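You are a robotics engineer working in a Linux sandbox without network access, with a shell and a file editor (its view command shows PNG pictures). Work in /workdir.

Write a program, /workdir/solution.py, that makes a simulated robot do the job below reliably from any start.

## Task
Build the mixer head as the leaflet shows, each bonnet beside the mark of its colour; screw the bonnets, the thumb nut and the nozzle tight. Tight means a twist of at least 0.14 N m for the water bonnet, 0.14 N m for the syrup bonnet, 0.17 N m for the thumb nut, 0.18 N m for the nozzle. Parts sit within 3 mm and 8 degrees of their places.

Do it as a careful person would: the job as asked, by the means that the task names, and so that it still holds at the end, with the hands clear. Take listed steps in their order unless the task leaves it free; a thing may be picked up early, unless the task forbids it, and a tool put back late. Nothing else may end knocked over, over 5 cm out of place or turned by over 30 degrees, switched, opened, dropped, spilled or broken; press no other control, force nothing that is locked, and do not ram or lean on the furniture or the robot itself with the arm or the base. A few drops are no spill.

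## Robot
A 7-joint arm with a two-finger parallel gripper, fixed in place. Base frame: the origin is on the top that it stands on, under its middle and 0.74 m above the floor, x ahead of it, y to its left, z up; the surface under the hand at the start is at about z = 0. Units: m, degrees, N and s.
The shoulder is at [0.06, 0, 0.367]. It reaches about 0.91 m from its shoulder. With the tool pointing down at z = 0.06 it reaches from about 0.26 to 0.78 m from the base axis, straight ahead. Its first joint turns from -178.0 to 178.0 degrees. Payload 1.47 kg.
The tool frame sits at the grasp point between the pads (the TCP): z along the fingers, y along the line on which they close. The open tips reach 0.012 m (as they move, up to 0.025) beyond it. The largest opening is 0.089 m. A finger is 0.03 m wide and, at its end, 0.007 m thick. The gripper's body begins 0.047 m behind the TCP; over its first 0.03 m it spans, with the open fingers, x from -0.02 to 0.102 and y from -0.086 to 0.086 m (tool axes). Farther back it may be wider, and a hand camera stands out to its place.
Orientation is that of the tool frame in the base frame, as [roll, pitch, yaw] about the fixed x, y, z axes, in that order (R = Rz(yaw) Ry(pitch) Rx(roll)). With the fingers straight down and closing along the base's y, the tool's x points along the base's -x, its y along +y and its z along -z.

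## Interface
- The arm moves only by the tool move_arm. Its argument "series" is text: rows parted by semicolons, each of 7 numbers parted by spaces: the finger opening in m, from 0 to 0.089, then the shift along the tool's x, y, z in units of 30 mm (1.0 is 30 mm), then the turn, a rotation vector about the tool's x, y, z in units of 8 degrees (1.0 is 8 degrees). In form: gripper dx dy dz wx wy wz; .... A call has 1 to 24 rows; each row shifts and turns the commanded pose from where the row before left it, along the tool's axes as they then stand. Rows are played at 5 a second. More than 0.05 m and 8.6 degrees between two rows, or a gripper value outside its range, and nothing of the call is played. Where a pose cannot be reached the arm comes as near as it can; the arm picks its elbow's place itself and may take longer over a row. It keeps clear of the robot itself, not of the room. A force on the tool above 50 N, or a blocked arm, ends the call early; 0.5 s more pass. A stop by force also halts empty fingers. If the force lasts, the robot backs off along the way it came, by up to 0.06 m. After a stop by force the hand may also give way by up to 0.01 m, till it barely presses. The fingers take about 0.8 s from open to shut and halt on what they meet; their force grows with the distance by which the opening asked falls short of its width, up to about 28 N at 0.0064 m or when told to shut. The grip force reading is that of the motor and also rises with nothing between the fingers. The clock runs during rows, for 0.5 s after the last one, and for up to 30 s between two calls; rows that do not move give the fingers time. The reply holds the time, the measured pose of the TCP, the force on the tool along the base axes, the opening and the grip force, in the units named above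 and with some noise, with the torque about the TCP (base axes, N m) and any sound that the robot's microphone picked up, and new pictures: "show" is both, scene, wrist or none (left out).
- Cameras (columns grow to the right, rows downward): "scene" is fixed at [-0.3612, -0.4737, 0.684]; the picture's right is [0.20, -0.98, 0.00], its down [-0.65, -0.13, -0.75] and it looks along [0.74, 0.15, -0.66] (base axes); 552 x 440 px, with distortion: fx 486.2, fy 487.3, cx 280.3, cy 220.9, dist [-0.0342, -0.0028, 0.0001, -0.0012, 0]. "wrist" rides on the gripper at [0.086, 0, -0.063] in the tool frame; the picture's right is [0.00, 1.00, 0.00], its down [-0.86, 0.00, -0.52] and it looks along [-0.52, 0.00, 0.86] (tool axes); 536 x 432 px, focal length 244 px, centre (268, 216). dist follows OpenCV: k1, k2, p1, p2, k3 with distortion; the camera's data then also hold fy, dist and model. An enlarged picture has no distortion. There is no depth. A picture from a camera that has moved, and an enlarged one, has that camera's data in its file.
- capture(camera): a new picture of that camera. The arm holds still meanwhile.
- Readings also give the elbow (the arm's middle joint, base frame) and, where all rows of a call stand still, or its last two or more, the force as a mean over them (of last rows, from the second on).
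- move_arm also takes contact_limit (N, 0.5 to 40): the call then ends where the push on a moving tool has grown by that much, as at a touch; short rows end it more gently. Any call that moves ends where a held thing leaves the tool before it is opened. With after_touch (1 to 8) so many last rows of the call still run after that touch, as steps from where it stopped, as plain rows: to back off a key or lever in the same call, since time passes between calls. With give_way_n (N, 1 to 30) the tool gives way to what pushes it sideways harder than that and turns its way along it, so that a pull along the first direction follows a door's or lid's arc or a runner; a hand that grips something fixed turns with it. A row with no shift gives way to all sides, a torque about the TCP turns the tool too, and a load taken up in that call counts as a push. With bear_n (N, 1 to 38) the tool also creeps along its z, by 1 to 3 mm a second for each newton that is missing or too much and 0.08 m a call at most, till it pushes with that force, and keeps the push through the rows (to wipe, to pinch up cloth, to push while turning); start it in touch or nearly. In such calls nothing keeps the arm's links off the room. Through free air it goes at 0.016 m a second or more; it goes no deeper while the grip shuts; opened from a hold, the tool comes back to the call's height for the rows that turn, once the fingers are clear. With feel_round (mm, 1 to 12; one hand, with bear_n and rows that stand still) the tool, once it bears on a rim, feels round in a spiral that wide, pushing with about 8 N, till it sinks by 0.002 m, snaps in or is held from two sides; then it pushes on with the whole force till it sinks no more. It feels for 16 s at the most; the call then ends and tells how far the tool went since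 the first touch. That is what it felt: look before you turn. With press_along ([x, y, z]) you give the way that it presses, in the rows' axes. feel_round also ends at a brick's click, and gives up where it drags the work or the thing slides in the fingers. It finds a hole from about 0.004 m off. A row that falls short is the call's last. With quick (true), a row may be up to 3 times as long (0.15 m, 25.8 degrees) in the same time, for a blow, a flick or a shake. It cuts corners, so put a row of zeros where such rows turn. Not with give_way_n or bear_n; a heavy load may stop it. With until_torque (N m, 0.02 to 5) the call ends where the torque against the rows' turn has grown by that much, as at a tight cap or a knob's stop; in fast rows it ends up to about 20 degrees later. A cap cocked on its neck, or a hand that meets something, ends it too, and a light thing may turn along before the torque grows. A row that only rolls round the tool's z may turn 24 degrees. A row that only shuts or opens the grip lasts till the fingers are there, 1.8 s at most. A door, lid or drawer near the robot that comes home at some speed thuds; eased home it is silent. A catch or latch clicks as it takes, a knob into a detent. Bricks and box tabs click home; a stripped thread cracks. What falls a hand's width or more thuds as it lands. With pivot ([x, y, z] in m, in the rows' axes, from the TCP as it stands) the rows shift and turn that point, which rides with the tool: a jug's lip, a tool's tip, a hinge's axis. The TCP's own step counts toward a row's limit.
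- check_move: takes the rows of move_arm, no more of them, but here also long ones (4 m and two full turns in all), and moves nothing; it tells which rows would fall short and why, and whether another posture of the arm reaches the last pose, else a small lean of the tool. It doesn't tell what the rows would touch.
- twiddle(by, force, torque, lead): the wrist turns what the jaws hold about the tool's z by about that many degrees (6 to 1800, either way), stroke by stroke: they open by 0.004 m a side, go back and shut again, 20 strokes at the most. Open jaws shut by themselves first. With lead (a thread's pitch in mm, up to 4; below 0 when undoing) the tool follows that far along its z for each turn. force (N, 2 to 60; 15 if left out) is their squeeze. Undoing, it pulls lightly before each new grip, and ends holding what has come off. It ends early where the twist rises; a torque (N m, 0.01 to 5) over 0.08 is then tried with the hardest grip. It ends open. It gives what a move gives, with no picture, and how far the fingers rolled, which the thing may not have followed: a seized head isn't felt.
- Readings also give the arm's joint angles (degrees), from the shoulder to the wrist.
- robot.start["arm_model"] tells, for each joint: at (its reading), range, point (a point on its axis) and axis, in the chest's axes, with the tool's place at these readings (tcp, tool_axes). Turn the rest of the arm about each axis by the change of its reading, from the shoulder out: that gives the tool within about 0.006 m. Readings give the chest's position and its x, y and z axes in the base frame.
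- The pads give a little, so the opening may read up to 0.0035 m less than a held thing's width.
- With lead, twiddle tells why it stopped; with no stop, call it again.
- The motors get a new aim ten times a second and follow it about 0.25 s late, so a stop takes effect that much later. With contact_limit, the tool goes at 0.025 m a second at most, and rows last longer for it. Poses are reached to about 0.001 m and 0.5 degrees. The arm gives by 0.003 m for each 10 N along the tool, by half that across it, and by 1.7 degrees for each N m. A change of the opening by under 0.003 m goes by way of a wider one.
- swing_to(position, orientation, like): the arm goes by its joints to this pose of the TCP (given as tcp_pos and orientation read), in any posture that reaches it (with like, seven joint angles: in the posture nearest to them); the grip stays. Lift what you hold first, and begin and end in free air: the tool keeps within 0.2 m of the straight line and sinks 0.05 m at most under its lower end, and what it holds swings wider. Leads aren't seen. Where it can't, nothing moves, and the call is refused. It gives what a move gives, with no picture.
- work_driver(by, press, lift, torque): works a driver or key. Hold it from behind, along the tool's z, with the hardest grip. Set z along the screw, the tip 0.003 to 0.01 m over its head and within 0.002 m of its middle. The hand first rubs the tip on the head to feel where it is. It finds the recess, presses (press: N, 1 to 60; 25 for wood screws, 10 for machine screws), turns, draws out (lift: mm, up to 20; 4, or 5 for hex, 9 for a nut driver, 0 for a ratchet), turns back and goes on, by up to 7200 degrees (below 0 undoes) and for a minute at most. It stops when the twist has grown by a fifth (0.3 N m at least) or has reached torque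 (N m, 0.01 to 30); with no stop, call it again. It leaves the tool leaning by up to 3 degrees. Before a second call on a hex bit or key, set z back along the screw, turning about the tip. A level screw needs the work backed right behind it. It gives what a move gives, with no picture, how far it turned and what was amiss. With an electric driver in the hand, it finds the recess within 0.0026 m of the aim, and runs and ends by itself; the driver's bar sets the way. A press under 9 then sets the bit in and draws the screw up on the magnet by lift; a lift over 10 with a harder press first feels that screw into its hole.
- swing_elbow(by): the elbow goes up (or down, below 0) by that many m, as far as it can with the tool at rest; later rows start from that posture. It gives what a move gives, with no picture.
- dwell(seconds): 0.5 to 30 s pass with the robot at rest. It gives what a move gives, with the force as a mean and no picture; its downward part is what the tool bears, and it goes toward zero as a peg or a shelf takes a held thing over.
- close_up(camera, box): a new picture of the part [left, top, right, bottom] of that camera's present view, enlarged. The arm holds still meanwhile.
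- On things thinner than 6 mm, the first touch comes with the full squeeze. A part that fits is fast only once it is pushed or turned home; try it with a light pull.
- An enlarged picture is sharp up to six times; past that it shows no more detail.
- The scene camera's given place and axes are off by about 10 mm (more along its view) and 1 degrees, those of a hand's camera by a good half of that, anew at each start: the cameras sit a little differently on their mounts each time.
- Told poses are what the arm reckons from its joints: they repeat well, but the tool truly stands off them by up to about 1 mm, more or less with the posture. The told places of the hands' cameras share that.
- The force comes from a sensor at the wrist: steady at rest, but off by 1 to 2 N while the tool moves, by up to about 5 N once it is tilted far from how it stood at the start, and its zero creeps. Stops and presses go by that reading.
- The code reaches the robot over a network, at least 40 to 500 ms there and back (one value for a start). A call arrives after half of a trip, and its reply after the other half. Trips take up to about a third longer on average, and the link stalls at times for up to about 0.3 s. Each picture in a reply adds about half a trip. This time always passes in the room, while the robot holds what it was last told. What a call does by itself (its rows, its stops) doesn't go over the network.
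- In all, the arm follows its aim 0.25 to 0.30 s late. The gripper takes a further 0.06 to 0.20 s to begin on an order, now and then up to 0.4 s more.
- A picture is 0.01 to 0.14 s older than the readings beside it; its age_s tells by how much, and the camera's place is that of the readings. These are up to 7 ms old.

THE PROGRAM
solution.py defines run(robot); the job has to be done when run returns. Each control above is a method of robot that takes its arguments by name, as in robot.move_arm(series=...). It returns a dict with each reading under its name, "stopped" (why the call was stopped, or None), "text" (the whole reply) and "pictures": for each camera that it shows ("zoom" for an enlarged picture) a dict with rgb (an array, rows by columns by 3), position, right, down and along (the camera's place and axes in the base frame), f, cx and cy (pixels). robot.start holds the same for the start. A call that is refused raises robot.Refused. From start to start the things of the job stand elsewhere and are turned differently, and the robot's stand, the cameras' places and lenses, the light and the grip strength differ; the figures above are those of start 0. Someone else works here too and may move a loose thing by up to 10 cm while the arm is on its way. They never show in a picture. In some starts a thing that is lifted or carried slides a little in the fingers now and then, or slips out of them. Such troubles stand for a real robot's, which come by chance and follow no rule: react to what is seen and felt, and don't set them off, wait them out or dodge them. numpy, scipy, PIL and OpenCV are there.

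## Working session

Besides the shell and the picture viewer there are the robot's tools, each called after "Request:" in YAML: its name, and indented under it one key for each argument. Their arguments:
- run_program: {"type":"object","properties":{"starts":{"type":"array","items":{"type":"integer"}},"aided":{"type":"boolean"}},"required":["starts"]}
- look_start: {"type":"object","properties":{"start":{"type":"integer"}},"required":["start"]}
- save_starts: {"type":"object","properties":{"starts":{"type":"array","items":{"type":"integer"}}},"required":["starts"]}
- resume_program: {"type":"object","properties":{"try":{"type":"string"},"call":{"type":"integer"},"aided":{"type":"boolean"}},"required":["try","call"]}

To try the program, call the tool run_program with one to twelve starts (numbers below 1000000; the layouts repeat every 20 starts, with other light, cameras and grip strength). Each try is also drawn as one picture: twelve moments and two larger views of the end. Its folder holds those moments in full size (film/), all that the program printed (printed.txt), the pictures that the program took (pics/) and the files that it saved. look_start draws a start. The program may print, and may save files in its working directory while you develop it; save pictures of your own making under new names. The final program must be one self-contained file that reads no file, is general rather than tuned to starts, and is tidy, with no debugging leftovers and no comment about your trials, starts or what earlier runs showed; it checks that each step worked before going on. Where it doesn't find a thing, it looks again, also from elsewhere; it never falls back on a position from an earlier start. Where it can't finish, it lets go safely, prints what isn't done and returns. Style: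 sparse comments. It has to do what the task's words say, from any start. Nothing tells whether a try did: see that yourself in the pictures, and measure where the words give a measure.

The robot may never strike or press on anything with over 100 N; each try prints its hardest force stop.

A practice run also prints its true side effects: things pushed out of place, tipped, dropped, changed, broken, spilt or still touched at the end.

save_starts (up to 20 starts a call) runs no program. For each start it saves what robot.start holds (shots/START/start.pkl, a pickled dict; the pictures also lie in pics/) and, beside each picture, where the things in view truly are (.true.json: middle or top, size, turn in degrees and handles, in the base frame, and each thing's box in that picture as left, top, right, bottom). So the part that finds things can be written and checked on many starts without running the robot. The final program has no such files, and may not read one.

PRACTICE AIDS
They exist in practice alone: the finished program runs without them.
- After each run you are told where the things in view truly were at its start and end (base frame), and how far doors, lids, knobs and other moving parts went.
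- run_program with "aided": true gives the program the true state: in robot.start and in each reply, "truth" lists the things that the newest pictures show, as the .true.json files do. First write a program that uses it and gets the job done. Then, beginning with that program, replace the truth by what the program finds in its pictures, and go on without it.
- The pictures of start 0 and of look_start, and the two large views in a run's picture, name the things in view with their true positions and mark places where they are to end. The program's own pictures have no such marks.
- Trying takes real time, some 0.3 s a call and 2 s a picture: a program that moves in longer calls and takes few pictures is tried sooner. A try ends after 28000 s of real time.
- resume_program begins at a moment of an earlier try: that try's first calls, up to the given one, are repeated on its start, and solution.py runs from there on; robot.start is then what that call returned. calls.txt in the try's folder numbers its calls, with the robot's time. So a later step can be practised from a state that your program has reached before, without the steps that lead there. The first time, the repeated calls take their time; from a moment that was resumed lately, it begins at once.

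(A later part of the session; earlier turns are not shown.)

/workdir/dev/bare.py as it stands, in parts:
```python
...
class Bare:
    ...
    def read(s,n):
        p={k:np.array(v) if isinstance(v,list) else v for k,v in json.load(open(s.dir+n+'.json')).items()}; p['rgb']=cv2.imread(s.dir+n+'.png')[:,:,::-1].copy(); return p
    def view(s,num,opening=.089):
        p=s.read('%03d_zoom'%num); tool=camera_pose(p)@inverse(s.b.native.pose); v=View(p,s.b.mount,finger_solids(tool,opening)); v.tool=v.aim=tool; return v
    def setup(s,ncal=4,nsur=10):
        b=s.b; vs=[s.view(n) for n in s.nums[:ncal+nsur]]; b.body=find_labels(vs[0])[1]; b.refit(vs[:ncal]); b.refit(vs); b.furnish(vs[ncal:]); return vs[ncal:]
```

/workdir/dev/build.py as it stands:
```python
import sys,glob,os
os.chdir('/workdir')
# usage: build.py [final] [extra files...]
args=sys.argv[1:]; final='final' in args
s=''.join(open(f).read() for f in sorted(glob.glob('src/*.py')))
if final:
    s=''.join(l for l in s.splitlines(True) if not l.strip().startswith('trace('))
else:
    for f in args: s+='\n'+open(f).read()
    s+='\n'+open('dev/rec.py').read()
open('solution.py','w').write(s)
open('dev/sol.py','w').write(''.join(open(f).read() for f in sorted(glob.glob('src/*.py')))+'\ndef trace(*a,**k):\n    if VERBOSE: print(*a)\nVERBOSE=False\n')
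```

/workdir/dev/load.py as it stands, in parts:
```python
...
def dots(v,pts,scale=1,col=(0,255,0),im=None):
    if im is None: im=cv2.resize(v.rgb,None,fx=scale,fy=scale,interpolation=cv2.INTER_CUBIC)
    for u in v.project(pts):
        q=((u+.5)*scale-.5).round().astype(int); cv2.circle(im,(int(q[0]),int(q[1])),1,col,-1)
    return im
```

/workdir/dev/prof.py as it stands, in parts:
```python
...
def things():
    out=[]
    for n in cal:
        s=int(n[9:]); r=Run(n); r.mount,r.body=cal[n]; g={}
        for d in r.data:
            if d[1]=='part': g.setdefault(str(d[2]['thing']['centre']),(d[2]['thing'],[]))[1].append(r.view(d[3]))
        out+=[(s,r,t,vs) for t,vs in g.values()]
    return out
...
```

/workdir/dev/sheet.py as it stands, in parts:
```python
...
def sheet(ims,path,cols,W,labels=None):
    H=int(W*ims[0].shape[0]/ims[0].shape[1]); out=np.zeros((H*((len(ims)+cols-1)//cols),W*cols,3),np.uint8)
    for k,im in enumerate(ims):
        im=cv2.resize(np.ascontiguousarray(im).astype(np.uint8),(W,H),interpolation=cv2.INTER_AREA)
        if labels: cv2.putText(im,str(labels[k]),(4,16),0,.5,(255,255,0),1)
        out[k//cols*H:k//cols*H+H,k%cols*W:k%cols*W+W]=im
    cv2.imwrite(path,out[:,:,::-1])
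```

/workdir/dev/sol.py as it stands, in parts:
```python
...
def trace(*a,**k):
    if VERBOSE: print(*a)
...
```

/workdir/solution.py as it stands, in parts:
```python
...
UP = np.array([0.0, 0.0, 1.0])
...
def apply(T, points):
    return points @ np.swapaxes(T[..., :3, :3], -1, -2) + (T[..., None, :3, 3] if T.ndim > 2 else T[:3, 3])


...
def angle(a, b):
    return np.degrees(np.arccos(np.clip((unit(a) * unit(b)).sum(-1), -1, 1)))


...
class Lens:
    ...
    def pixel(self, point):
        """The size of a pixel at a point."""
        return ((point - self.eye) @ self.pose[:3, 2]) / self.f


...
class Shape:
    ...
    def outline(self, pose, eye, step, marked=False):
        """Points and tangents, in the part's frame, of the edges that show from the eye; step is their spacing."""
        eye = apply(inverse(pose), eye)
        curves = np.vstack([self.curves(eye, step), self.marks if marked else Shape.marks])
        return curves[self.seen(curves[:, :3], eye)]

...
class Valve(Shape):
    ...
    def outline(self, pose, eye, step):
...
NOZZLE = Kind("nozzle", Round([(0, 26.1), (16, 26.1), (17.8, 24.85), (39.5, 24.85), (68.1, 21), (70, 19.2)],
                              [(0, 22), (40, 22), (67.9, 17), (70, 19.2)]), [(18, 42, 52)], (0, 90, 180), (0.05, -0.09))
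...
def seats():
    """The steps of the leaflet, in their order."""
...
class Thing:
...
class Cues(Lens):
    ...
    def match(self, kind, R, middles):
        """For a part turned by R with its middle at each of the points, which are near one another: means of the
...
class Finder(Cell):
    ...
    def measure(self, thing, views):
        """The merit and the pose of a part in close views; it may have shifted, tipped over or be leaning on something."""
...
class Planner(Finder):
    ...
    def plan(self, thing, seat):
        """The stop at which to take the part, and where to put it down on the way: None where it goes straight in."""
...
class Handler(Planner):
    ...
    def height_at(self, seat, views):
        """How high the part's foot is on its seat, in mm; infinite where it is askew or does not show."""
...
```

View /workdir/tmp/a.png

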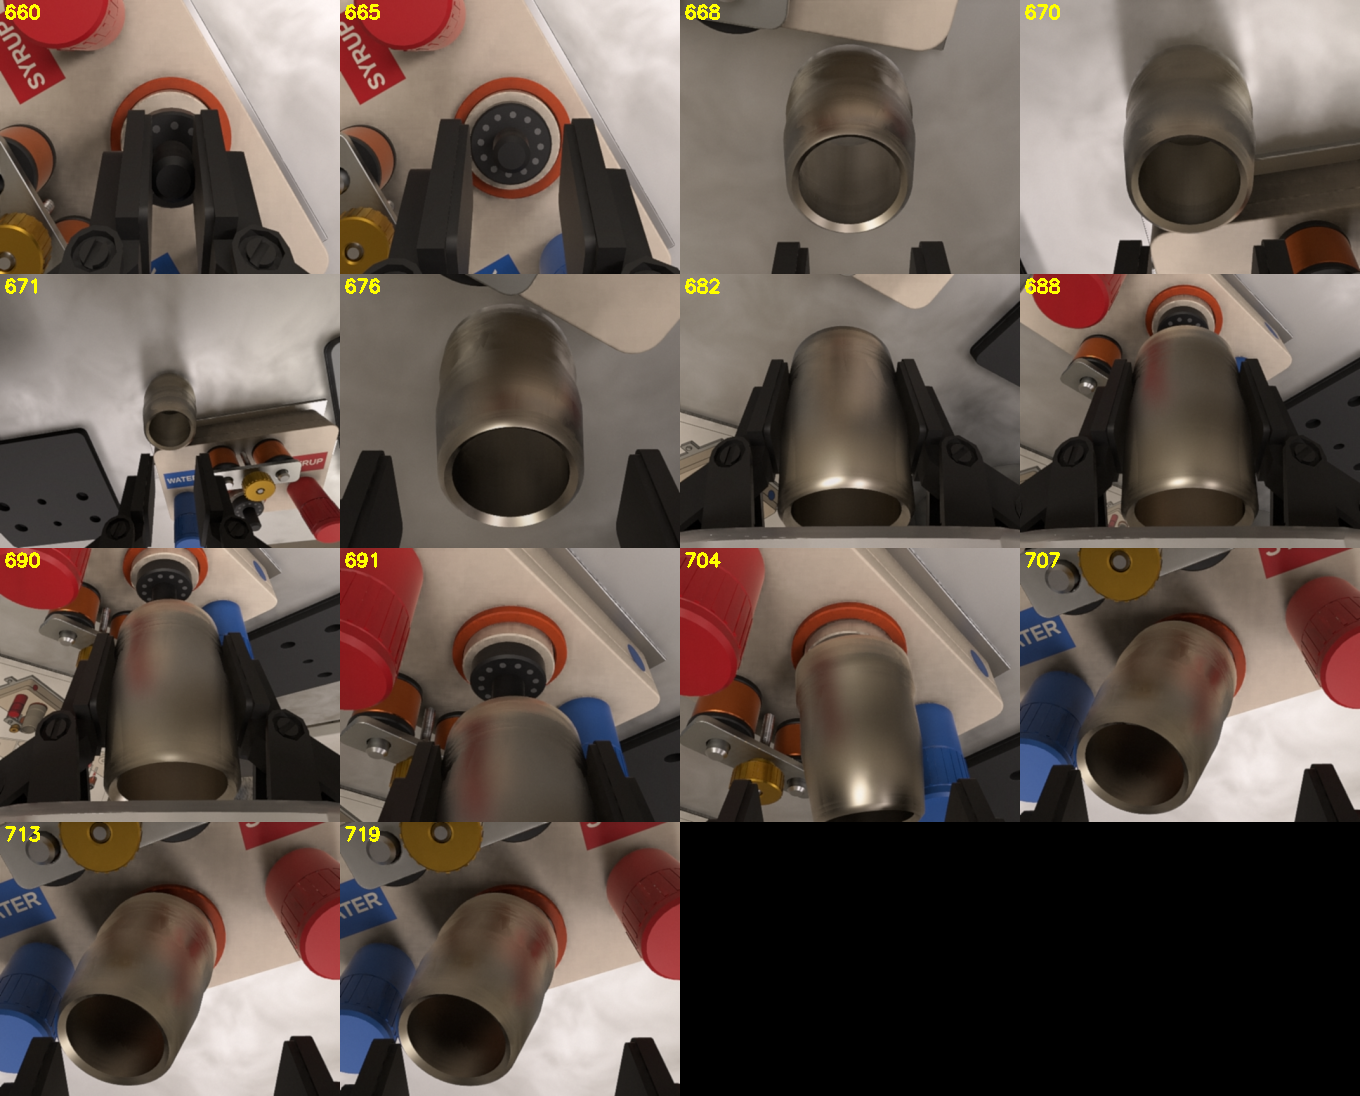

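```bash
cd /workdir; cat src/h_finder.py; cat src/d_body.py | sed -n 1,40p; cat dev/bare.py
```

```text
# ---------------------------------------------------------------- knowing where everything is

LEAD, SURE = 0.26, 0.56
HOLE_FLOOR = 0.004


def overlaps(kind, pose, solids):
    return np.mean(clearance(apply(pose, kind.flesh)[:, None], 0, solids) < 2 * MM) > 0.25


def wide_cues(views):
    return [Cues(view, view.onto(view.middle, 0.02)) for view in views]


def needed(kind):
    """The merit that a part has at the least in a close view."""
    return 0.33 if kind is SPRING else 0.38 if kind is NOZZLE else 0.48 if kind in PLAIN else 0.54


class Finder(Cell):
    def __init__(self, robot):
        super().__init__(robot)
        self.supports, self.holes, self.phantoms, self.overview = [], [], [], []

    def find_body(self):
        for camera in ("wrist", "scene"):
            found = find_labels(View(self.robot.start["pictures"][camera]))
            if found:
                return found[1]
        here = self.arm.pose[:3, 3]
        for bearing, out in grid((0, 25, -25, 50, -50), (0.5, 0.4)):
            spot = about("z", heading(here) + bearing) @ [out, 0, 0]
            self.travel(self.sight(spot, 0.48, 10))
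            found = find_labels(self.shoot(spot[None], 0.7))
            if found:
                return found[1]
        raise Trouble("the valve body was not found")

    def calibrate(self):
        """Finds the body, and with it how the hand camera really sits; gives the views that it used."""
        self.body = self.find_body()
        self.furniture = [block(self.body, (-520, 520), (-250, 250), (0, 95)), wall(self.body)] + leaflet_zone(self.body)
        sign = np.sign(self.arm.joints[6]) or 1
        views = []
        for roll, distance, slant in ((135, 0.31, 12), (45, 0.26, 31), (-45, 0.24, 40), (-135, 0.27, 31),
                                      (0, 0.3, 10), (90, 0.33, 20), (-90, 0.33, 20)):
            middle = apply(self.body, np.array([0, 0, DECK * MM]))
            try:
                self.travel(self.sight(middle, distance, slant, roll=sign * roll))
            except Trouble:
                continue
            views.append(self.shoot(self.around(middle, 0.135 if views else 0.19)))
            found = find_labels(views[-1])
            if found and len(views) == 1:
                self.body = found[1]
            if len(views) >= 4 and self.refit(views):
                return views
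        raise Trouble("the valve body could not be measured")

    def refit(self, views):
        """Measures the camera's seat and the body's pose anew from those of the views that show the labels."""
        shown = [(view, found[0]) for view in views for found in [find_labels(view)] if found and gap(found[1], self.body) < 0.04]
        mount, body, miss = fit_mount(*zip(*shown), self.body) if len(shown) >= 4 else (None, None, np.inf)
        if miss < 0.6:
            self.mount, self.body = mount, body
            trace("calibrated", len(shown), mount[:3, 3] / MM, body[:2, 3] / MM, heading(body[:3, 0]), miss, mount=mount, body=body)
        for view in views:
            view.pose = view.told @ self.mount
        return miss < 0.6

    def views_of(self, spots, distance, slant, toward=None):
        """Wide views of the spots, as far as they can be had."""
        views = []
        for spot in spots:
            try:
                self.travel(self.sight(spot, distance, slant, toward))
                views.append(self.shoot(self.around(spot, 0.2)))
            except Trouble:
                continue
        trace("views", len(views), "of", len(spots), views=len(views))
        return views

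    def survey(self, shift=0.0, slant=10, toward=None):
        """Views of the whole bench."""
        spots = apply(self.body, grid(span(-0.38, 0.38, 0.19) + shift, (-0.1, 0.11), [0.02]))
        order = np.argsort(heading(spots - SHOULDER))
        order = order[::-1] if self.arm.joints[0] > heading(self.body[:3, 3]) else order
        return self.views_of(spots[order], 0.34, slant, toward)

    def furnish(self, views):
        """Finds the boards and the leaflet in these and the earlier views; tells whether all of them showed."""
        self.overview += views
        cues, known = wide_cues(self.overview), STAND + body_solids(self.body)
        for cue in cues:
            cue.mask(known)
        self.supports, self.holes, complete = body_solids(self.body)[:3], [], True
        for board, darkness, least in ((BLACK_BOARD, 0.2, 0.25), (GREY_BOARD, -0.2, 0.13)):
            score, pose = find_flat(board, cues, self.body, (-0.2, 0.2), span(0, 357.5, 2.5), darkness, known + self.supports[3:])
            trace("board", score, apply(inverse(self.body), pose[:3, 3]) / MM, board=pose)
            complete &= score > least
            if score > least:
                self.supports += board.solids(pose)
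                self.holes += [(apply(pose, np.array([x, y, 0]) * MM), r * MM) for x, y, r in board.holes]
        score, pose = find_flat(LEAFLET, cues, self.body, (0.13, 0.4), span(-30, 30, 1), 0, known)
        trace("leaflet", score, apply(inverse(self.body), pose[:3, 3]) / MM, leaflet=pose)
        leaflet = LEAFLET.solids(pose) if score > 0.27 else leaflet_zone(self.body)
        self.furniture = self.supports + body_solids(self.body)[3:] + leaflet + [wall(self.body)]
        return complete and score > 0.27

    def ground(self, points, kind):
        """The points at the height at which a part would rest there."""
        points = points * [1, 1, 0]
        for solid in sorted(self.supports, key=lambda solid: solid.top):
            points[solid.distance(points * [1, 1, 0] + UP * (solid.top - MM)) < MM, 2] = solid.top
        for middle, radius in self.holes:
            play = radius - np.hypot(*kind.shape.hull[kind.shape.hull[:, 2] < 8 * MM, :2].T).max()
            if play > 0:
                points[np.linalg.norm((points - middle)[:, :2], axis=1) < play + 2 * MM, 2] = HOLE_FLOOR
        return points

    def locate(self, kind, cues, spot, reach, turns=None):
        """The best merit and pose of a part at rest near the spot."""
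        turns = turns or kind.rests()
        for across in (span(-reach, reach, max(2 * MM, reach / 11)), span(-4 * MM, 4 * MM, MM)):
            places = self.ground(spot + grid(across, across, [0]), kind)
            score, pose = best_pose(kind, cues, [(R, places + UP * kind.depth(R)) for R in turns])
            spot = apply(pose, kind.shape.middle)
            turns = [about("z", aside) @ pose[:3, :3] for aside in (0, -4, 4)]
        return score, pose

    def vacant(self, kind, pose):
        """Whether a part can be there, for all that is known of the other things."""
        solids = [solid for solid in self.solids() if solid not in self.supports or solid.top > 0.03]
        middle = apply(pose, kind.shape.middle)
        known = any(kind is sort and np.linalg.norm(middle - place) < 0.008 for sort, place in self.phantoms)
        return not known and not overlaps(kind, pose, solids)

    def missing(self, kinds=KINDS):
        return [kind for kind in kinds if sum(thing.kind is kind for thing in self.things) < kind.count]

    def candidates(self, kind, cues):
        """The most promising places for a part."""
        xs, ys = span(-0.56, 0.56, 0.005), span(BENCH_EDGE + 0.018, 0.32, 0.005)
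        spots = self.ground(apply(self.body, grid(xs, ys, [0])), kind) + UP * min(kind.shape.height / 2, 1.3 * kind.shape.radius)
        total, weight = 0, 0.3
        for cue in cues:
            pixels = cue.project(spots)
            total, weight = total + cue.inside(pixels) * sample(cue.promise(kind), pixels), weight + cue.inside(pixels)
        promise = (total / weight).reshape(len(xs), len(ys)).astype(np.float32)
        peaks = np.flatnonzero((promise == cv2.dilate(promise, np.ones((5, 5)))) & (promise > 3e-5))
        peaks = peaks[np.argsort(-promise.ravel()[peaks])]
        return spots[peaks[clearance(spots[peaks, None], 0, self.solids()) > 0]][:12 if kind in PLAIN else 7]

    def find(self, cues):
        """Adds the missing parts that the views show, the well-coloured ones first."""
        boards = [solid for solid in self.supports[3:]] + [drum(frame(p=middle), 0, 0, r / MM + 1, BOARD, BOARD + 1) for middle, r in self.holes]
        for group in (KINDS[:-4], KINDS[-4:-2], KINDS[-2:]):
            for cue in cues:
                cue.mask((boards if SPRING in group else []) + [solid for solid in self.solids() if solid not in boards])
            found = []
            for kind in self.missing(group):
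                for spot in self.candidates(kind, cues):
                    shown = watchers(cues, spot, kind.shape.radius, self.solids())
                    if shown:
                        found.append((*self.locate(kind, shown, spot, max(0.022, kind.shape.radius) if kind in PLAIN else 0.014), kind))
            for score, pose, kind in sorted(found, key=lambda entry: -entry[0]):
                if score > LEAD and self.missing([kind]) and self.vacant(kind, pose):
                    self.things.append(Thing(kind, pose, score > SURE))
                    trace("found", kind.name, score, self.things[-1].middle / MM, angle(pose[:3, 2], UP), kind=kind.name, pose=pose)

    def close_cues(self, thing, views):
        """Fine cues of a part, with the things that may stand before it."""
        screen = [solid for solid in self.solids([thing]) if solid.distance(thing.middle[None])[0] < 0.09 and solid.top > 0.013]
        return [Cues(view, thing.middle, FINE, screen) for view in views]

    def measure(self, thing, views):
        """The merit and the pose of a part in close views; it may have shifted, tipped over or be leaning on something."""
        kind, shape, cues = thing.kind, thing.kind.shape, self.close_cues(thing, views)
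        rested, rest = self.locate(kind, cues, thing.middle, 0.012)
        spins = 12, 12, 6 * (abs(rest[2, 2]) < 0.9 or kind is YOKE)
        score, pose = max((climb(kind, cues, start, np.eye(3), (3, 3, 3), spins) for start in (rest, thing.pose)), key=lambda entry: entry[0])
        if score < 1.15 * rested + 0.02:
            score, pose, slack = rested, rest, (1.5, 1.5, 0.2, 0.3, 0.3, 3)
        else:
            slack = 1.5, 1.5, 1.5, 3, 3, 3
        return score, pose if kind is SPRING else fit_pose(shape, pose, views, cues[0].screen, np.eye(3), slack)

    def close_views(self, thing):
        """Two close views of a part from different sides."""
        axis = thing.pose[:3, 2] * [1, 1, 0]
        toward, views = about("z", 30) @ axis if np.linalg.norm(axis) > 0.5 else None, []
        for _ in range(2):
            self.travel(self.sight(thing.middle, 0.2, 30, toward, thing=thing))
            views.append(self.shoot(self.around(thing.middle, thing.kind.size + 0.022)))
            toward = (thing.middle - views[-1].eye) * [1, 1, 0]
        return views

    def buried(self, thing, pose):
        """The share of a part that would lie within the bench or other things."""
        flesh = apply(pose, thing.kind.flesh)
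        inside = (clearance(flesh[:, None], 0, self.solids([thing])) < -MM) | (flesh[:, 2] < -MM)
        for middle, radius in self.holes:
            inside &= np.linalg.norm((flesh - middle)[:, :2], axis=1) > radius + MM
        return inside.mean()

    def forget(self, thing):
        self.things.remove(thing)
        self.phantoms.append((thing.kind, thing.middle))

    def inspect(self, thing, strictness=0.8):
        """Measures a part from close by, and forgets it if it is not there; tells whether it is."""
        score, pose = self.measure(thing, self.close_views(thing))
        trace("inspect", thing.kind.name, score, (apply(pose, thing.kind.shape.middle) - thing.middle) / MM, "tilt", angle(pose[:3, 2], UP), "z", pose[2, 3] / MM, kind=thing.kind.name, pose=pose)
        twins = [solid for other in self.things if other is not thing and other.kind is thing.kind for solid in other.solids()]
        sunk = thing.balls(pose)[:, 2].min() < -3.5 * MM or thing.kind is SPRING and self.buried(thing, pose) > 0.06 and score < 0.45
        thing.sure = score > needed(thing.kind) * strictness and not overlaps(thing.kind, pose, twins) and not sunk
        if thing.sure:
            thing.pose, thing.faint = pose, score < 1.2 * needed(thing.kind)
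        else:
            self.forget(thing)
        return thing.sure

    def loose(self):
        return [thing for thing in self.things if not thing.fitted and thing is not self.held]

    def doubt(self, cues):
        """Marks the parts that do not show where they should."""
        for thing in self.loose():
            shown = watchers(cues, thing.middle, thing.kind.size, self.solids([thing]), least=0.95)
            if shown and climb(thing.kind, shown, thing.pose, np.eye(3), (3, 3, 0), (0, 0, 0), (1, 0.5))[0] < 0.55 * needed(thing.kind):
                trace("doubt", thing.kind.name)
                thing.sure = False

    def review(self, views, strictness=1.0):
        """Brings what is known up to date with wide views."""
        self.doubt(wide_cues(views))
        for _ in range(5):
            if self.missing():
                self.find(wide_cues(views))
            if all([self.inspect(thing, strictness) for thing in self.loose() if not thing.sure]):
                break

    def hunt(self, kinds, near=None):
        """Looks for missing parts round a place, then over the whole bench from one side after another."""
        searches = [] if near is None else [lambda: self.views_of([near], 0.32, 8) + self.views_of([near], 0.34, 28, near - SHOULDER)]
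        searches += [lambda: self.survey(0.05), lambda: self.survey(0.0, 28, -self.body[:3, 1]), lambda: self.survey(-0.05, 28, self.body[:3, 1])]
        for search, strictness in zip(searches, (1, 0.9, 0.8, 0.8)):
            if self.missing(kinds):
                trace("hunt", [kind.name for kind in self.missing()])
                self.phantoms = self.phantoms if strictness > 0.85 else []
                self.review(search(), strictness)

    def explore(self):
        """Finds the body, the boards, the leaflet and the parts."""
        close, views = self.calibrate(), self.survey()
        self.tie(close + views)
        self.refit(close + views)
        if not self.furnish(views):
            self.furnish(self.survey(0.08, 20))
        self.review(self.overview)
        self.hunt(KINDS)


# ---------------------------------------------------------------- the valve body (mm; x toward SYRUP, y toward the posts)

DECK, SOCKET_TOP, BOSS_TOP, POST_TOP, STUD_TOP = 40.0, 50.0, 52.0, 80.0, 90.0
LABEL = (66.0, 15.75, 19.95, 11.9)
SOCKET, BOSS, POST = (66.0, -20.0), (0.0, -24.0), (24.0, 40.0)
BODY_EDGES = in_metres(*[rectangle(s * LABEL[0], LABEL[1], DECK + 0.45, *LABEL[2:], 2.7) for s in (-1, 1)],
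                       *[ring(s * SOCKET[0], SOCKET[1], SOCKET_TOP - 0.1, 9.5) for s in (-1, 1)],
                       ring(*BOSS, BOSS_TOP - 0.2, 7.9), ring(*BOSS, BOSS_TOP - 0.2, 20.75))
LABEL_MIDDLES = np.array([[-LABEL[0], LABEL[1], DECK], [LABEL[0], LABEL[1], DECK]]) * MM


def body_solids(T):
    return [block(T, (-92, 92), (-60, 60), (0, DECK)), block(T, (-103, 103), (-70, 70), (0, 6)),
            block(T, (-127, 127), (-13, 13), (0, 9)), drum(T, *BOSS, 21, DECK, BOSS_TOP),
            drum(T, 0, POST[1], 3, DECK, STUD_TOP),
            *[drum(T, s * SOCKET[0], SOCKET[1], 12.5, DECK, SOCKET_TOP) for s in (-1, 1)],
            *[drum(T, s * POST[0], POST[1], 5, DECK, POST_TOP) for s in (-1, 1)]]


def blobs(mask, least):
    _, _, stats, middles = cv2.connectedComponentsWithStats(mask.astype(np.uint8))
    keep = np.flatnonzero(stats[:, 4] >= least)
    return middles[keep[keep > 0]], stats[keep[keep > 0]]


def find_labels(view):
    """The pixels of the blue and the red label with a plain deck round them, and the body's pose; or None."""
    r, g, b = np.moveaxis(view.image + 4, -1, 0)
    size = max(3, int(view.f / 120) | 1)
    found = [], []
    for strength in (1.0, 1.25, 1.6):
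        masks = (b > 1.08 * strength * r) & (b > g), (r > 1.4 * strength * g) & (b > 0.7 * g)
        for spots, mask in zip(found, masks):
            middles, stats = blobs(cv2.morphologyEx(mask.astype(np.uint8), cv2.MORPH_CLOSE, np.ones((size, size))), 20)
            corners = [view.onto(middles + step, DECK * MM) for step in ((0, 0), (1, 0), (0, 1))]
            area = stats[:, 4] * np.abs(cross(corners[1] - corners[0], corners[2] - corners[0])[:, 2])
            misfit = np.abs(np.log(area / (4 * LABEL[2] * LABEL[3] * MM * MM) + 1e-9))
            spots.extend(spot for spot in zip(middles, corners[0], misfit) if spot[2] < 0.7)
"""a run without a log: pictures only"""
from load import *
import sol,os
sol.trace=lambda *a,**k: a[0] is not None and print('  ',*[np.round(x,2) if isinstance(x,(float,np.ndarray)) else x for x in a])
class Bare:
    def __init__(s,name):
        s.dir=f'/workdir/runs/{name}/pics/'; s.nums=sorted(int(os.path.basename(f)[:3]) for f in glob.glob(s.dir+'*zoom.png'))
        p=s.read('000_wrist'); T=camera_pose(p)@inverse(Run('025_start1002').seat0)
        class R: pass
        r=R(); r.Refused=KeyError
        r.start=dict(pictures=dict(wrist=p,scene=s.read('000_scene')),tcp_pos=T[:3,3],orientation=Rotation.from_matrix(T[:3,:3]).as_euler('xyz',degrees=True),opening=.089)
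        r.start['joint angles']=posture(T)[0][0]; s.b=Builder(r)
    def read(s,n):
        p={k:np.array(v) if isinstance(v,list) else v for k,v in json.load(open(s.dir+n+'.json')).items()}; p['rgb']=cv2.imread(s.dir+n+'.png')[:,:,::-1].copy(); return p
    def view(s,num,opening=.089):
        p=s.read('%03d_zoom'%num); tool=camera_pose(p)@inverse(s.b.native.pose); v=View(p,s.b.mount,finger_solids(tool,opening)); v.tool=v.aim=tool; return v
    def setup(s,ncal=4,nsur=10):
        b=s.b; vs=[s.view(n) for n in s.nums[:ncal+nsur]]; b.body=find_labels(vs[0])[1]; b.refit(vs[:ncal]); b.refit(vs); b.furnish(vs[ncal:]); return vs[ncal:]
```

```bash
cd /workdir; python3 dev/build.py >/dev/null; cp tmp/final_029.py solution.py; cd dev; cat > t60.py <<'E'
from bare import *
import pickle,time
B=Bare('030_start3000'); vs=B.setup(); b=B.b
S=seats()
for s in S:
    s.body=b.body
for s in S[:-1]:
    s.thing=Thing(s.kind,s.pose(s.home),True); s.thing.fitted=True; s.done=True; b.things.append(s.thing)
s=S[-1]; s.thing=Thing(NOZZLE,s.pose(s.rest),True); b.things.append(s.thing)
print('boss',s.pose(0)[:3,3])
for nums in ([704],[707],[713],[704,707]):
    s.thing.pose=s.pose(s.rest)
    print(nums,b.height_at(s,[B.view(n,.062) for n in nums]))
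s.thing.pose=s.pose(s.rest)
sc,pose=b.measure(s.thing,[B.view(n,.062) for n in (704,707)])
print(sc,s.thing.middle,apply(pose,NOZZLE.shape.middle),angle(pose[:3,2],UP))
s.thing.pose=pose
t=time.time(); stop,targets=b.plan(s.thing,s); print(time.time()-t, stop and (stop.way,stop.cost))
ims=[]
for n in (704,707,713):
    v=B.view(n,.062); im=v.rgb.copy(); dots(v,apply(pose,NOZZLE.shape.outline(pose,v.eye,9*v.pixel(pose[:3,3]))[:,:3]),im=im); ims.append(im)
sheet(ims,'/workdir/tmp/a.png',3,420,['704','707','713'])
pickle.dump((b.mount,b.body),open('/workdir/tmp/m3000.pkl','wb'))
E
python3 t60.py; cd ..; grep -h -A12 "===== nozzle" /dev/null; python3 - <<'E'
import glob,re
from collections import Counter
C=Counter(); 
for f in sorted(glob.glob('/workdir/runs/0[12]*/trace.txt')):
    kind=None; L=open(f).read().splitlines(); i=0
    for i,l in enumerate(L):
        m=re.match(r'\[.*?\] (.*)',l)
        if not m: continue
        t=m[1]
        if t.startswith('====='): kind=t[6:]
        if t.startswith('sunk'): n=0
        if t.startswith(('sunk','peck')):
            w=t.split(); last=(float(w[1]),float(w[3])); n+=1; pend=True
        if t.startswith('seated') and 'pend' in dir() and pend:
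            pend=False
            C[kind,'in' if last[0]<last[1]+2.2 else 'guided']+=1
            if last[0]>=last[1]+2.2: print(f.split('/')[-2],kind,n,last,re.sub(' +',' ',t))
print(C)
E
```

```text
   calibrated 4 [-3.54  1.13 -7.89] [ 400.76 -255.11] 0.17 0.18
   calibrated 6 [-3.7   1.23 -8.01] [ 400.78 -255.1 ] -0.11 0.18
   board 0.53 [-270.12  -20.25   -0.  ]
   board 0.38 [222.51  66.41  -0.  ]
   leaflet 0.47 [-10.89 263.06   0.  ]
boss [ 0.4  -0.28  0.  ]
   body [-0.09  0.4   0.15]
   seated nozzle 0.2 0.27 [ 0.  0. 44.] 0.0
[704] 44.0
   body [-0.47 -0.07  0.65]
   seated nozzle 0.03 0.24 [ 5.27  8.38 47.76] 18.23
[707] inf
   body [-0.52 -0.02  0.6 ]
   seated nozzle 0.02 0.17 [ 2.76  4.7  48.81] 12.37
[713] inf
   body [-0.37 -0.1   0.52]
   seated nozzle 0.12 0.21 [ 1.77  2.5  39.76] 12.0
[704, 707] inf
0.20756791533782998 [ 0.4  -0.28  0.08] [ 0.39 -0.28  0.07] 75.86171219293675
   plan nozzle 3.3 45.0 None 0
1.8949391841888428 (array([0.  , 0.02, 0.06]), np.float64(1.2571505443256825))Traceback (most recent call last):
  File "<stdin>", line 13, in <module>
ValueError: could not convert string to float: 'foot'
```

View /workdir/tmp/a.png

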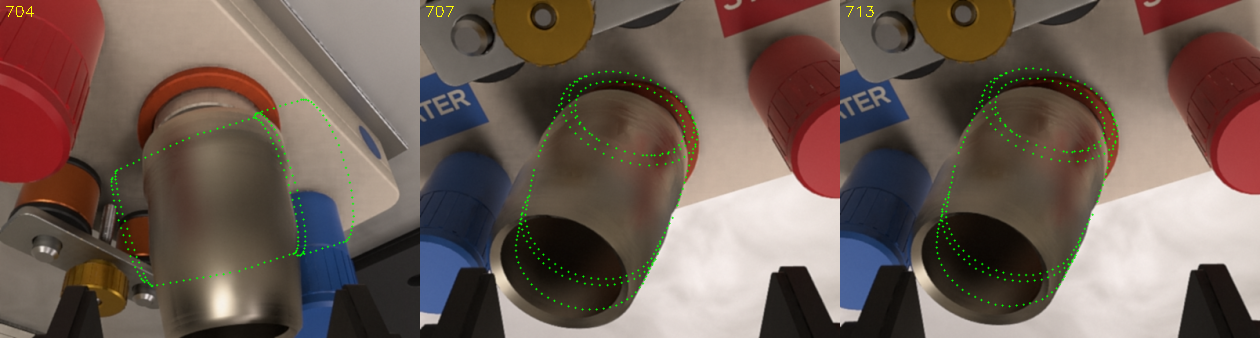

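```bash
cd /workdir; python3 - <<'E'
import glob,re
from collections import Counter
C=Counter(); P=Counter()
for f in sorted(glob.glob('/workdir/runs/0[12]*/trace.txt')):
    if int(f.split('/')[-2][:3])<17: continue
    kind=None; pend=False
    for l in open(f):
        m=re.match(r'\[.*?\] (.*)',l)
        if not m: continue
        t=m[1]
        if t.startswith('====='): kind=t[6:]
        if t.startswith('sunk'): n=0
        if t.startswith(('sunk','peck')):
            w=t.split(); last=(float(w[1]),float(w[3])); n+=1; pend=True
        if 'would not go in' in t: pend=False; print(f.split('/')[-2],kind,n,last,'NOT IN')
        if t.startswith('seated') and pend:
            pend=False
            C[kind,'in' if last[0]<last[1]+2.2 else 'guided']+=1
            if kind in('nozzle','water bonnet','syrup bonnet'): P[kind[-6:],n]+=1
            if last[0]>=last[1]+2.2: print(f.split('/')[-2],kind,n,last,re.sub(' +',' ',t))
print(sorted(C.items())); print(sorted(P.items()))
E
grep -h "seated nozzle" runs/02[158]_*/trace.txt | tr -s ' ' | cut -d']' -f2- | awk '{print $3,$4}' | sort | head -12 | tr '\n' ';'; echo; grep -h "hold nozzle" runs/02[158]_*/trace.txt | tr -s ' ' | cut -d']' -f2- | awk '{print $3,$4}' | sort | head -12 | tr '\n' ';'; echo; sed -n '/^def climb/,/^def find_flat/p' src/g_find.py; sed -n '/^def best_pose/,/^def /p' src/g_find.py
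```

```text
017_start114 water bonnet 8 (51.14, 45.2) seated water bonnet 0.80 0.79 [-0.25 0.5 45. ] 0.00
017_start119 sleeve 16 (50.06, 33.0) NOT IN
018_start110 sleeve 11 (50.04, 33.0) NOT IN
018_start110 sleeve 11 (50.36, 33.0) NOT IN
021_start1002 thumb nut 11 (89.21, 81.1) NOT IN
021_start1002 thumb nut 11 (89.25, 81.1) NOT IN
021_start1015 sleeve 11 (47.61, 35.0) NOT IN
021_start1015 sleeve 11 (47.57, 35.0) NOT IN
[(('coil', 'in'), 118), (('diffuser', 'in'), 57), (('nozzle', 'in'), 57), (('piston', 'in'), 123), (('seal', 'in'), 57), (('sleeve', 'in'), 124), (('spring', 'in'), 120), (('syrup bonnet', 'in'), 59), (('thumb nut', 'in'), 57), (('water bonnet', 'guided'), 1), (('water bonnet', 'in'), 58), (('yoke', 'in'), 58)]
[(('bonnet', 1), 97), (('bonnet', 2), 16), (('bonnet', 3), 2), (('bonnet', 7), 1), (('bonnet', 8), 2), (('nozzle', 1), 45), (('nozzle', 2), 10), (('nozzle', 3), 2)]
0.43 0.43;0.44 0.44;0.45 0.44;0.45 0.44;0.46 0.45;0.47 0.47;0.47 0.47;0.47 0.49;0.49 0.49;0.50 0.49;0.50 0.50;0.50 0.50;
0.20 0.22;0.22 0.22;0.22 0.24;0.29 0.32;0.31 0.35;0.33 0.39;0.33 0.42;0.36 0.35;0.37 0.47;0.39 0.39;0.39 0.46;0.40 0.48;
def climb(kind, cues, pose, axes, shifts, spins, scales=(1, 1, 0.5, 0.25)):
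    """Searches round a pose in ever finer steps, by up to so many mm along and degrees about the axes."""
    for scale in scales:
        steps = grid(*[np.linspace(-d, d, 2 * int(np.ceil(d / 2)) + 1) * scale * MM for d in shifts])
        turns = turn(np.radians(grid(*[np.linspace(-w, w, 2 * int(np.ceil(w / 6)) + 1) * scale for w in spins])) @ axes.T)
        middles = apply(pose, kind.shape.middle) + steps @ axes.T
        score, pose = best_pose(kind, cues, [(R @ pose[:3, :3], middles) for R in turns])
    return score, pose


def slipped(kind, cues, pose, axes, pivot):
    """The best merit and pose of a part that has swung about the axes' y and slid along their z; the less the likelier."""
    options, steps = [], grid([0], (-0.5, 0, 0.5), span(-2, 2, 0.5))
    for swing, rise in grid(np.r_[span(-45, 45, 3), span(-7.5, 7.5, 3)], span(-24, 12, 4)):
        R = turn(np.radians(swing) * axes[:, 1])
        middles = pivot + R @ (apply(pose, kind.shape.middle) - pivot) + (steps + UP * rise) @ axes.T * MM
        if kind is not YOKE or angle(R @ pose[:3, 2] * np.sign(pose[2, 2]), cues[0].eye - middles[0]) < 78:
            score, option = best_pose(kind, cues, [(R @ pose[:3, :3], middles)])
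            options.append((score, 0.004 * abs(swing) + 0.008 * abs(rise), option))
    refined = [(score - doubt, option) for _, doubt, start in sorted(options, key=lambda entry: entry[1] - entry[0])[:5]
               for score, option in [climb(kind, cues, start, axes, (0.6, 0.3, 0.4), (0, 1, 0), (1, 0.5))]]
    return max(refined, key=lambda entry: entry[0], default=(0, pose))


def top_view(cues, body, height, xs, ys):
    """Edge flow and darkness of a level plane, and how well it shows, on a grid in the body's frame."""
    def drawn(lens, image):
        lens_matrix = np.array([[lens.f, 0, lens.middle[0]], [0, lens.f, lens.middle[1]], [0, 0, 1]])
        return cv2.warpPerspective(image, lens_matrix @ (inverse(lens.pose) @ plane)[:3], (3 * len(xs), 3 * len(ys)),
                                   flags=cv2.INTER_LINEAR | cv2.WARP_INVERSE_MAP, borderMode=cv2.BORDER_REPLICATE)

    plane = body @ np.array([[MM, 0, xs[0] - MM], [0, MM, ys[0] - MM], [0, 0, height], [0, 0, 1]])
    total, weight = 0, 0.3
    for cue in cues:
        flow = edge_flow(drawn(cue.view, np.log(cue.view.image + 20)))
        shown = drawn(cue, np.pad(cue.open[3:-3, 3:-3], 3).astype(np.float32))[..., None]
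        total, weight = total + shown * np.dstack([flow, drawn(cue, cue.dark), shown]), weight + shown
    return blur(cv2.resize((total / weight).astype(np.float32), (len(xs), len(ys)), interpolation=cv2.INTER_AREA), 0.7)


def find_flat(shape, cues, body, ys, yaws, darkness, solids):
def best_pose(kind, cues, options):
    """The best merit and pose among options, each a turn with points for the part's middle."""
    best = -np.inf, None
    for R, middles in options:
        merits = merit(kind, R, middles, cues)
        if merits.max() > best[0]:
            best = merits.max(), frame(R, middles[merits.argmax()] - R @ kind.shape.middle)
    return best


def climb(kind, cues, pose, axes, shifts, spins, scales=(1, 1, 0.5, 0.25)):
```

```bash
cd /workdir; python3 - <<'E'
import glob,os,cv2,numpy as np
d='runs/030_start3005/'
calls=[l.split() for l in open(d+'calls.txt')]
tw=[int(c[0]) for c in calls if c[3]=='twiddle']; print(tw)
files=sorted(glob.glob(d+'pics/*zoom.png'),key=lambda f:int(os.path.basename(f).split('_')[0]))
print(len(files))
sel=files[44:44+2*96:2]
ims=[]
for f in sel:
    im=cv2.resize(cv2.imread(f),(134,108),interpolation=cv2.INTER_AREA); cv2.putText(im,os.path.basename(f).split('_')[0],(2,12),0,.4,(0,255,255),1); ims.append(im)
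cv2.imwrite('tmp/b.png',np.vstack([np.hstack(ims[i:i+12]) for i in range(0,96,12)]))
E
```

```text
[888, 892, 896, 900, 904, 944, 948, 952, 956, 960, 1104, 1108, 1112, 1116, 1120, 1124, 1128, 1132, 1136, 1140, 1144, 1148, 1152, 1162, 1263, 1267, 1271, 1275]
284
```

View /workdir/tmp/b.png

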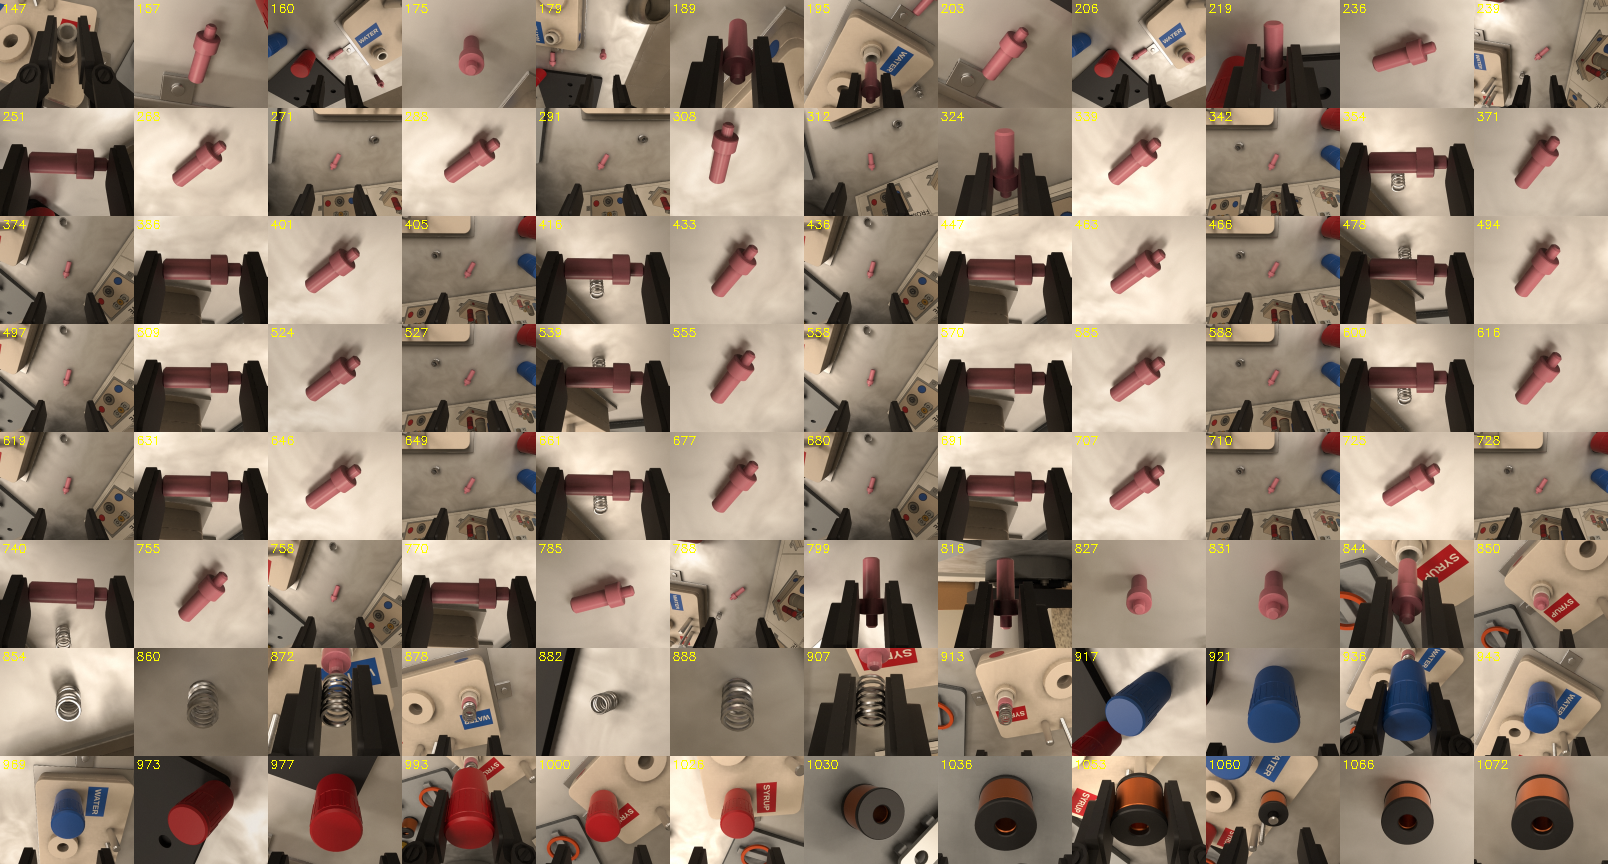

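```bash
cd /workdir; cp -r src tmp/src_029; cat dev/t38.py; cat dev/load.py; nproc; sed -n '/def room/,/def sight/p' src/h_cell.py | head -60
```

```text
"""plan every step of good runs: t38.py part(0/1)"""
from state import *
import sys,re,sol
from t28 import solve_
runs={}
for d in sorted(glob.glob('/workdir/runs/01[578]_start1??/trace.txt')):
    txt=open(d).read(); n=d.split('/')[-2]
    if txt.count('=====')==15 or n[-3:] not in runs: runs[n[-3:]]=(n,txt)
for key in sorted(runs)[int(sys.argv[1])::2]:
    name,txt=runs[key]; marks=[int(m) for m in re.findall(r'\[(\d+) p\d+ \d+s\] =====',txt)]; o=[]
    for i,m in enumerate(marks):
        r,b,S=builder(name,m); seat=S[i]; c=[t for t in b.loose() if t.kind is seat.kind]
        if not c: o.append('-'); continue
        t=min(c,key=lambda t:gap(t.pose,seat.pose(0))); s=solve_(b,t,seat)
        if s.count('/')>1 or 'FAIL' in s or float(s.split('/')[-1])>2: o.append(seat.kind.name[:6]+':'+s)
    print(key,' | '.join(o),flush=True)
import pickle,cv2,numpy as np,glob,json
from sol import *
from sheet import sheet
np.set_printoptions(precision=2,suppress=True,linewidth=220)
class Run:
    def __init__(s,name):
        s.dir=f'/workdir/runs/{name}'; s.log=pickle.load(open(s.dir+'/log.pkl','rb')); s.start=s.log[0][1]
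        s.data=[l for l in s.log if l[0]=='data']; s.meta={}; op=s.start['opening']; s.state={}
        st=s.start; s.files=[f for f in sorted(glob.glob(s.dir+'/pics/*.png'),key=lambda f:int(f.split('/')[-1].split('_')[0])) if not f.split('/')[-1].startswith('000_')]
        for l in s.log:
            if l[0]=='call':
                if 'opening' in l[3]: st=l[3]
                if l[4]: s.meta[l[5]]=list(l[4].items())[0]; s.state[l[5]]=st
        c=[d for d in s.data if d[1]=='calibrated']
        if c: s.mount,s.body,s.ncal=c[-1][2]['mount'],c[-1][2]['body'],c[-1][3]
        else: s.mount=np.eye(4)
        j=json.load(open(s.dir+'/pics/000_wrist.json')); p0={k:np.array(v) if isinstance(v,list) else v for k,v in j.items()}
        T=frame(Rotation.from_euler('xyz',s.start['orientation'],degrees=True).as_matrix(),s.start['tcp_pos']); s.seat0=inverse(T)@camera_pose(p0)
    def picture(s,i):
        cam,p=s.meta[i]; p=dict(p); p['rgb']=cv2.imread(s.files[i-1])[:,:,::-1].copy(); return p
    def view(s,i):
        p=s.picture(i); tool=camera_pose(p)@inverse(s.seat0); v=View(p,s.mount,finger_solids(tool,s.state[i]['opening'])); v.tool=tool; return v
def dots(v,pts,scale=1,col=(0,255,0),im=None):
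    if im is None: im=cv2.resize(v.rgb,None,fx=scale,fy=scale,interpolation=cv2.INTER_CUBIC)
    for u in v.project(pts):
        q=((u+.5)*scale-.5).round().astype(int); cv2.circle(im,(int(q[0]),int(q[1])),1,col,-1)
    return im
2
    def room(self, poses, balls, but=(), joints=None, limit=0.03):
        """How far the hand and the arm stay from everything at each pose."""
        points, solids = apply(poses, balls[:, :3]), self.solids(but)
        least = np.minimum(clearance(points, balls[:, 3], solids, limit), (points[..., 2] - balls[:, 3]).min(1))
        if joints is not None:
            points = arm_balls(joints)
            least = np.minimum(least, np.minimum(clearance(points, 0.055, solids, limit), points[..., 2].min(1) - 0.055))
        return least

    def lowest(self, poses):
        balls = self.balls()
        return (apply(poses, balls[:, :3])[..., 2] - balls[:, 3]).min(-1)

    def mishaps(self, poses):
        """How often something has gone wrong with the hand at about these poses."""
        return sum((Rotation.from_matrix(pose[:3, :3].T @ poses[:, :3, :3]).magnitude() < 0.5) * (gap(poses, pose) < 0.075)
                   for pose in self.spoilt)

    def opens_out(self, poses, joints):
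        room = self.room(poses, self.balls(), joints=joints)
        return room.min() >= min(room[0] - MM, 0.015) and steady(joints)

    def raised(self, pose, height):
        """A pose at that height or above it with a free straight way to the given one, or None."""
        if pose[2, 3] > height - 0.01:
            return pose
        inward = unit((SHOULDER - pose[:3, 3]) * [1, 1, 0])
        for aside in (0, 0.03, -0.04, 0.07, -0.1):
            way = UP * (height - pose[2, 3]) + inward * aside
            poses = np.array([moved(pose, step * way) for step in np.linspace(0, 1, 25)])
            joints, reached = posture(poses)
            if reached.all() and np.abs(np.diff(joints, axis=0)).max() < 8 and self.opens_out(poses, joints):
                return poses[-1]
        return None

    def lifted(self, joints, height):
        """A list with a posture, if there is one, that has the hand at that height and a free swing to the given one."""
        options = joints + grid([0], span(-36, 0, 3), [0], span(-30, 15, 3), [0], span(-20, 30, 5), [0])
        options = options[((options > np.minimum(JOINT_LOW, joints - 1)) & (options < np.maximum(JOINT_HIGH, joints + 1))).all(1)]
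        poses, pose = forward(options)[0], forward(joints)[0][0]
        high = np.flatnonzero((poses[:, 2, 3] > height) & (steadiness(options) > 1))
        cost = gap(poses[high], pose) + 0.002 * angle(poses[high, :3, 2], pose[:3, 2])
        for option in options[high[np.argsort(cost)[:200:5]]]:
            path = between(joints, option)
            if self.opens_out(forward(path)[0], path) and self.lowest(forward(path)[0]).argmin() == 0:
                return [option]
        return []

    def swing(self, joints, goal=None):
        """Swings the arm; a held part goes gently, in short stages, so that it does not roll far if it falls."""
        poses = forward(between(self.arm.joints, joints))[0]
        stages = int(gap(poses[1:], poses[:-1]).sum() / STAGE) + 1 if self.held else 1
        for via in np.linspace(self.arm.joints, joints, stages + 1)[1:-1]:
            if self.arm.swing(via):
                return self.arm.state["stopped"]
        return self.arm.swing(joints, goal)

    def rise(self, height):
        """Lifts the hand, in a straight line where it can."""
        pose = self.raised(self.arm.aim, height)
```

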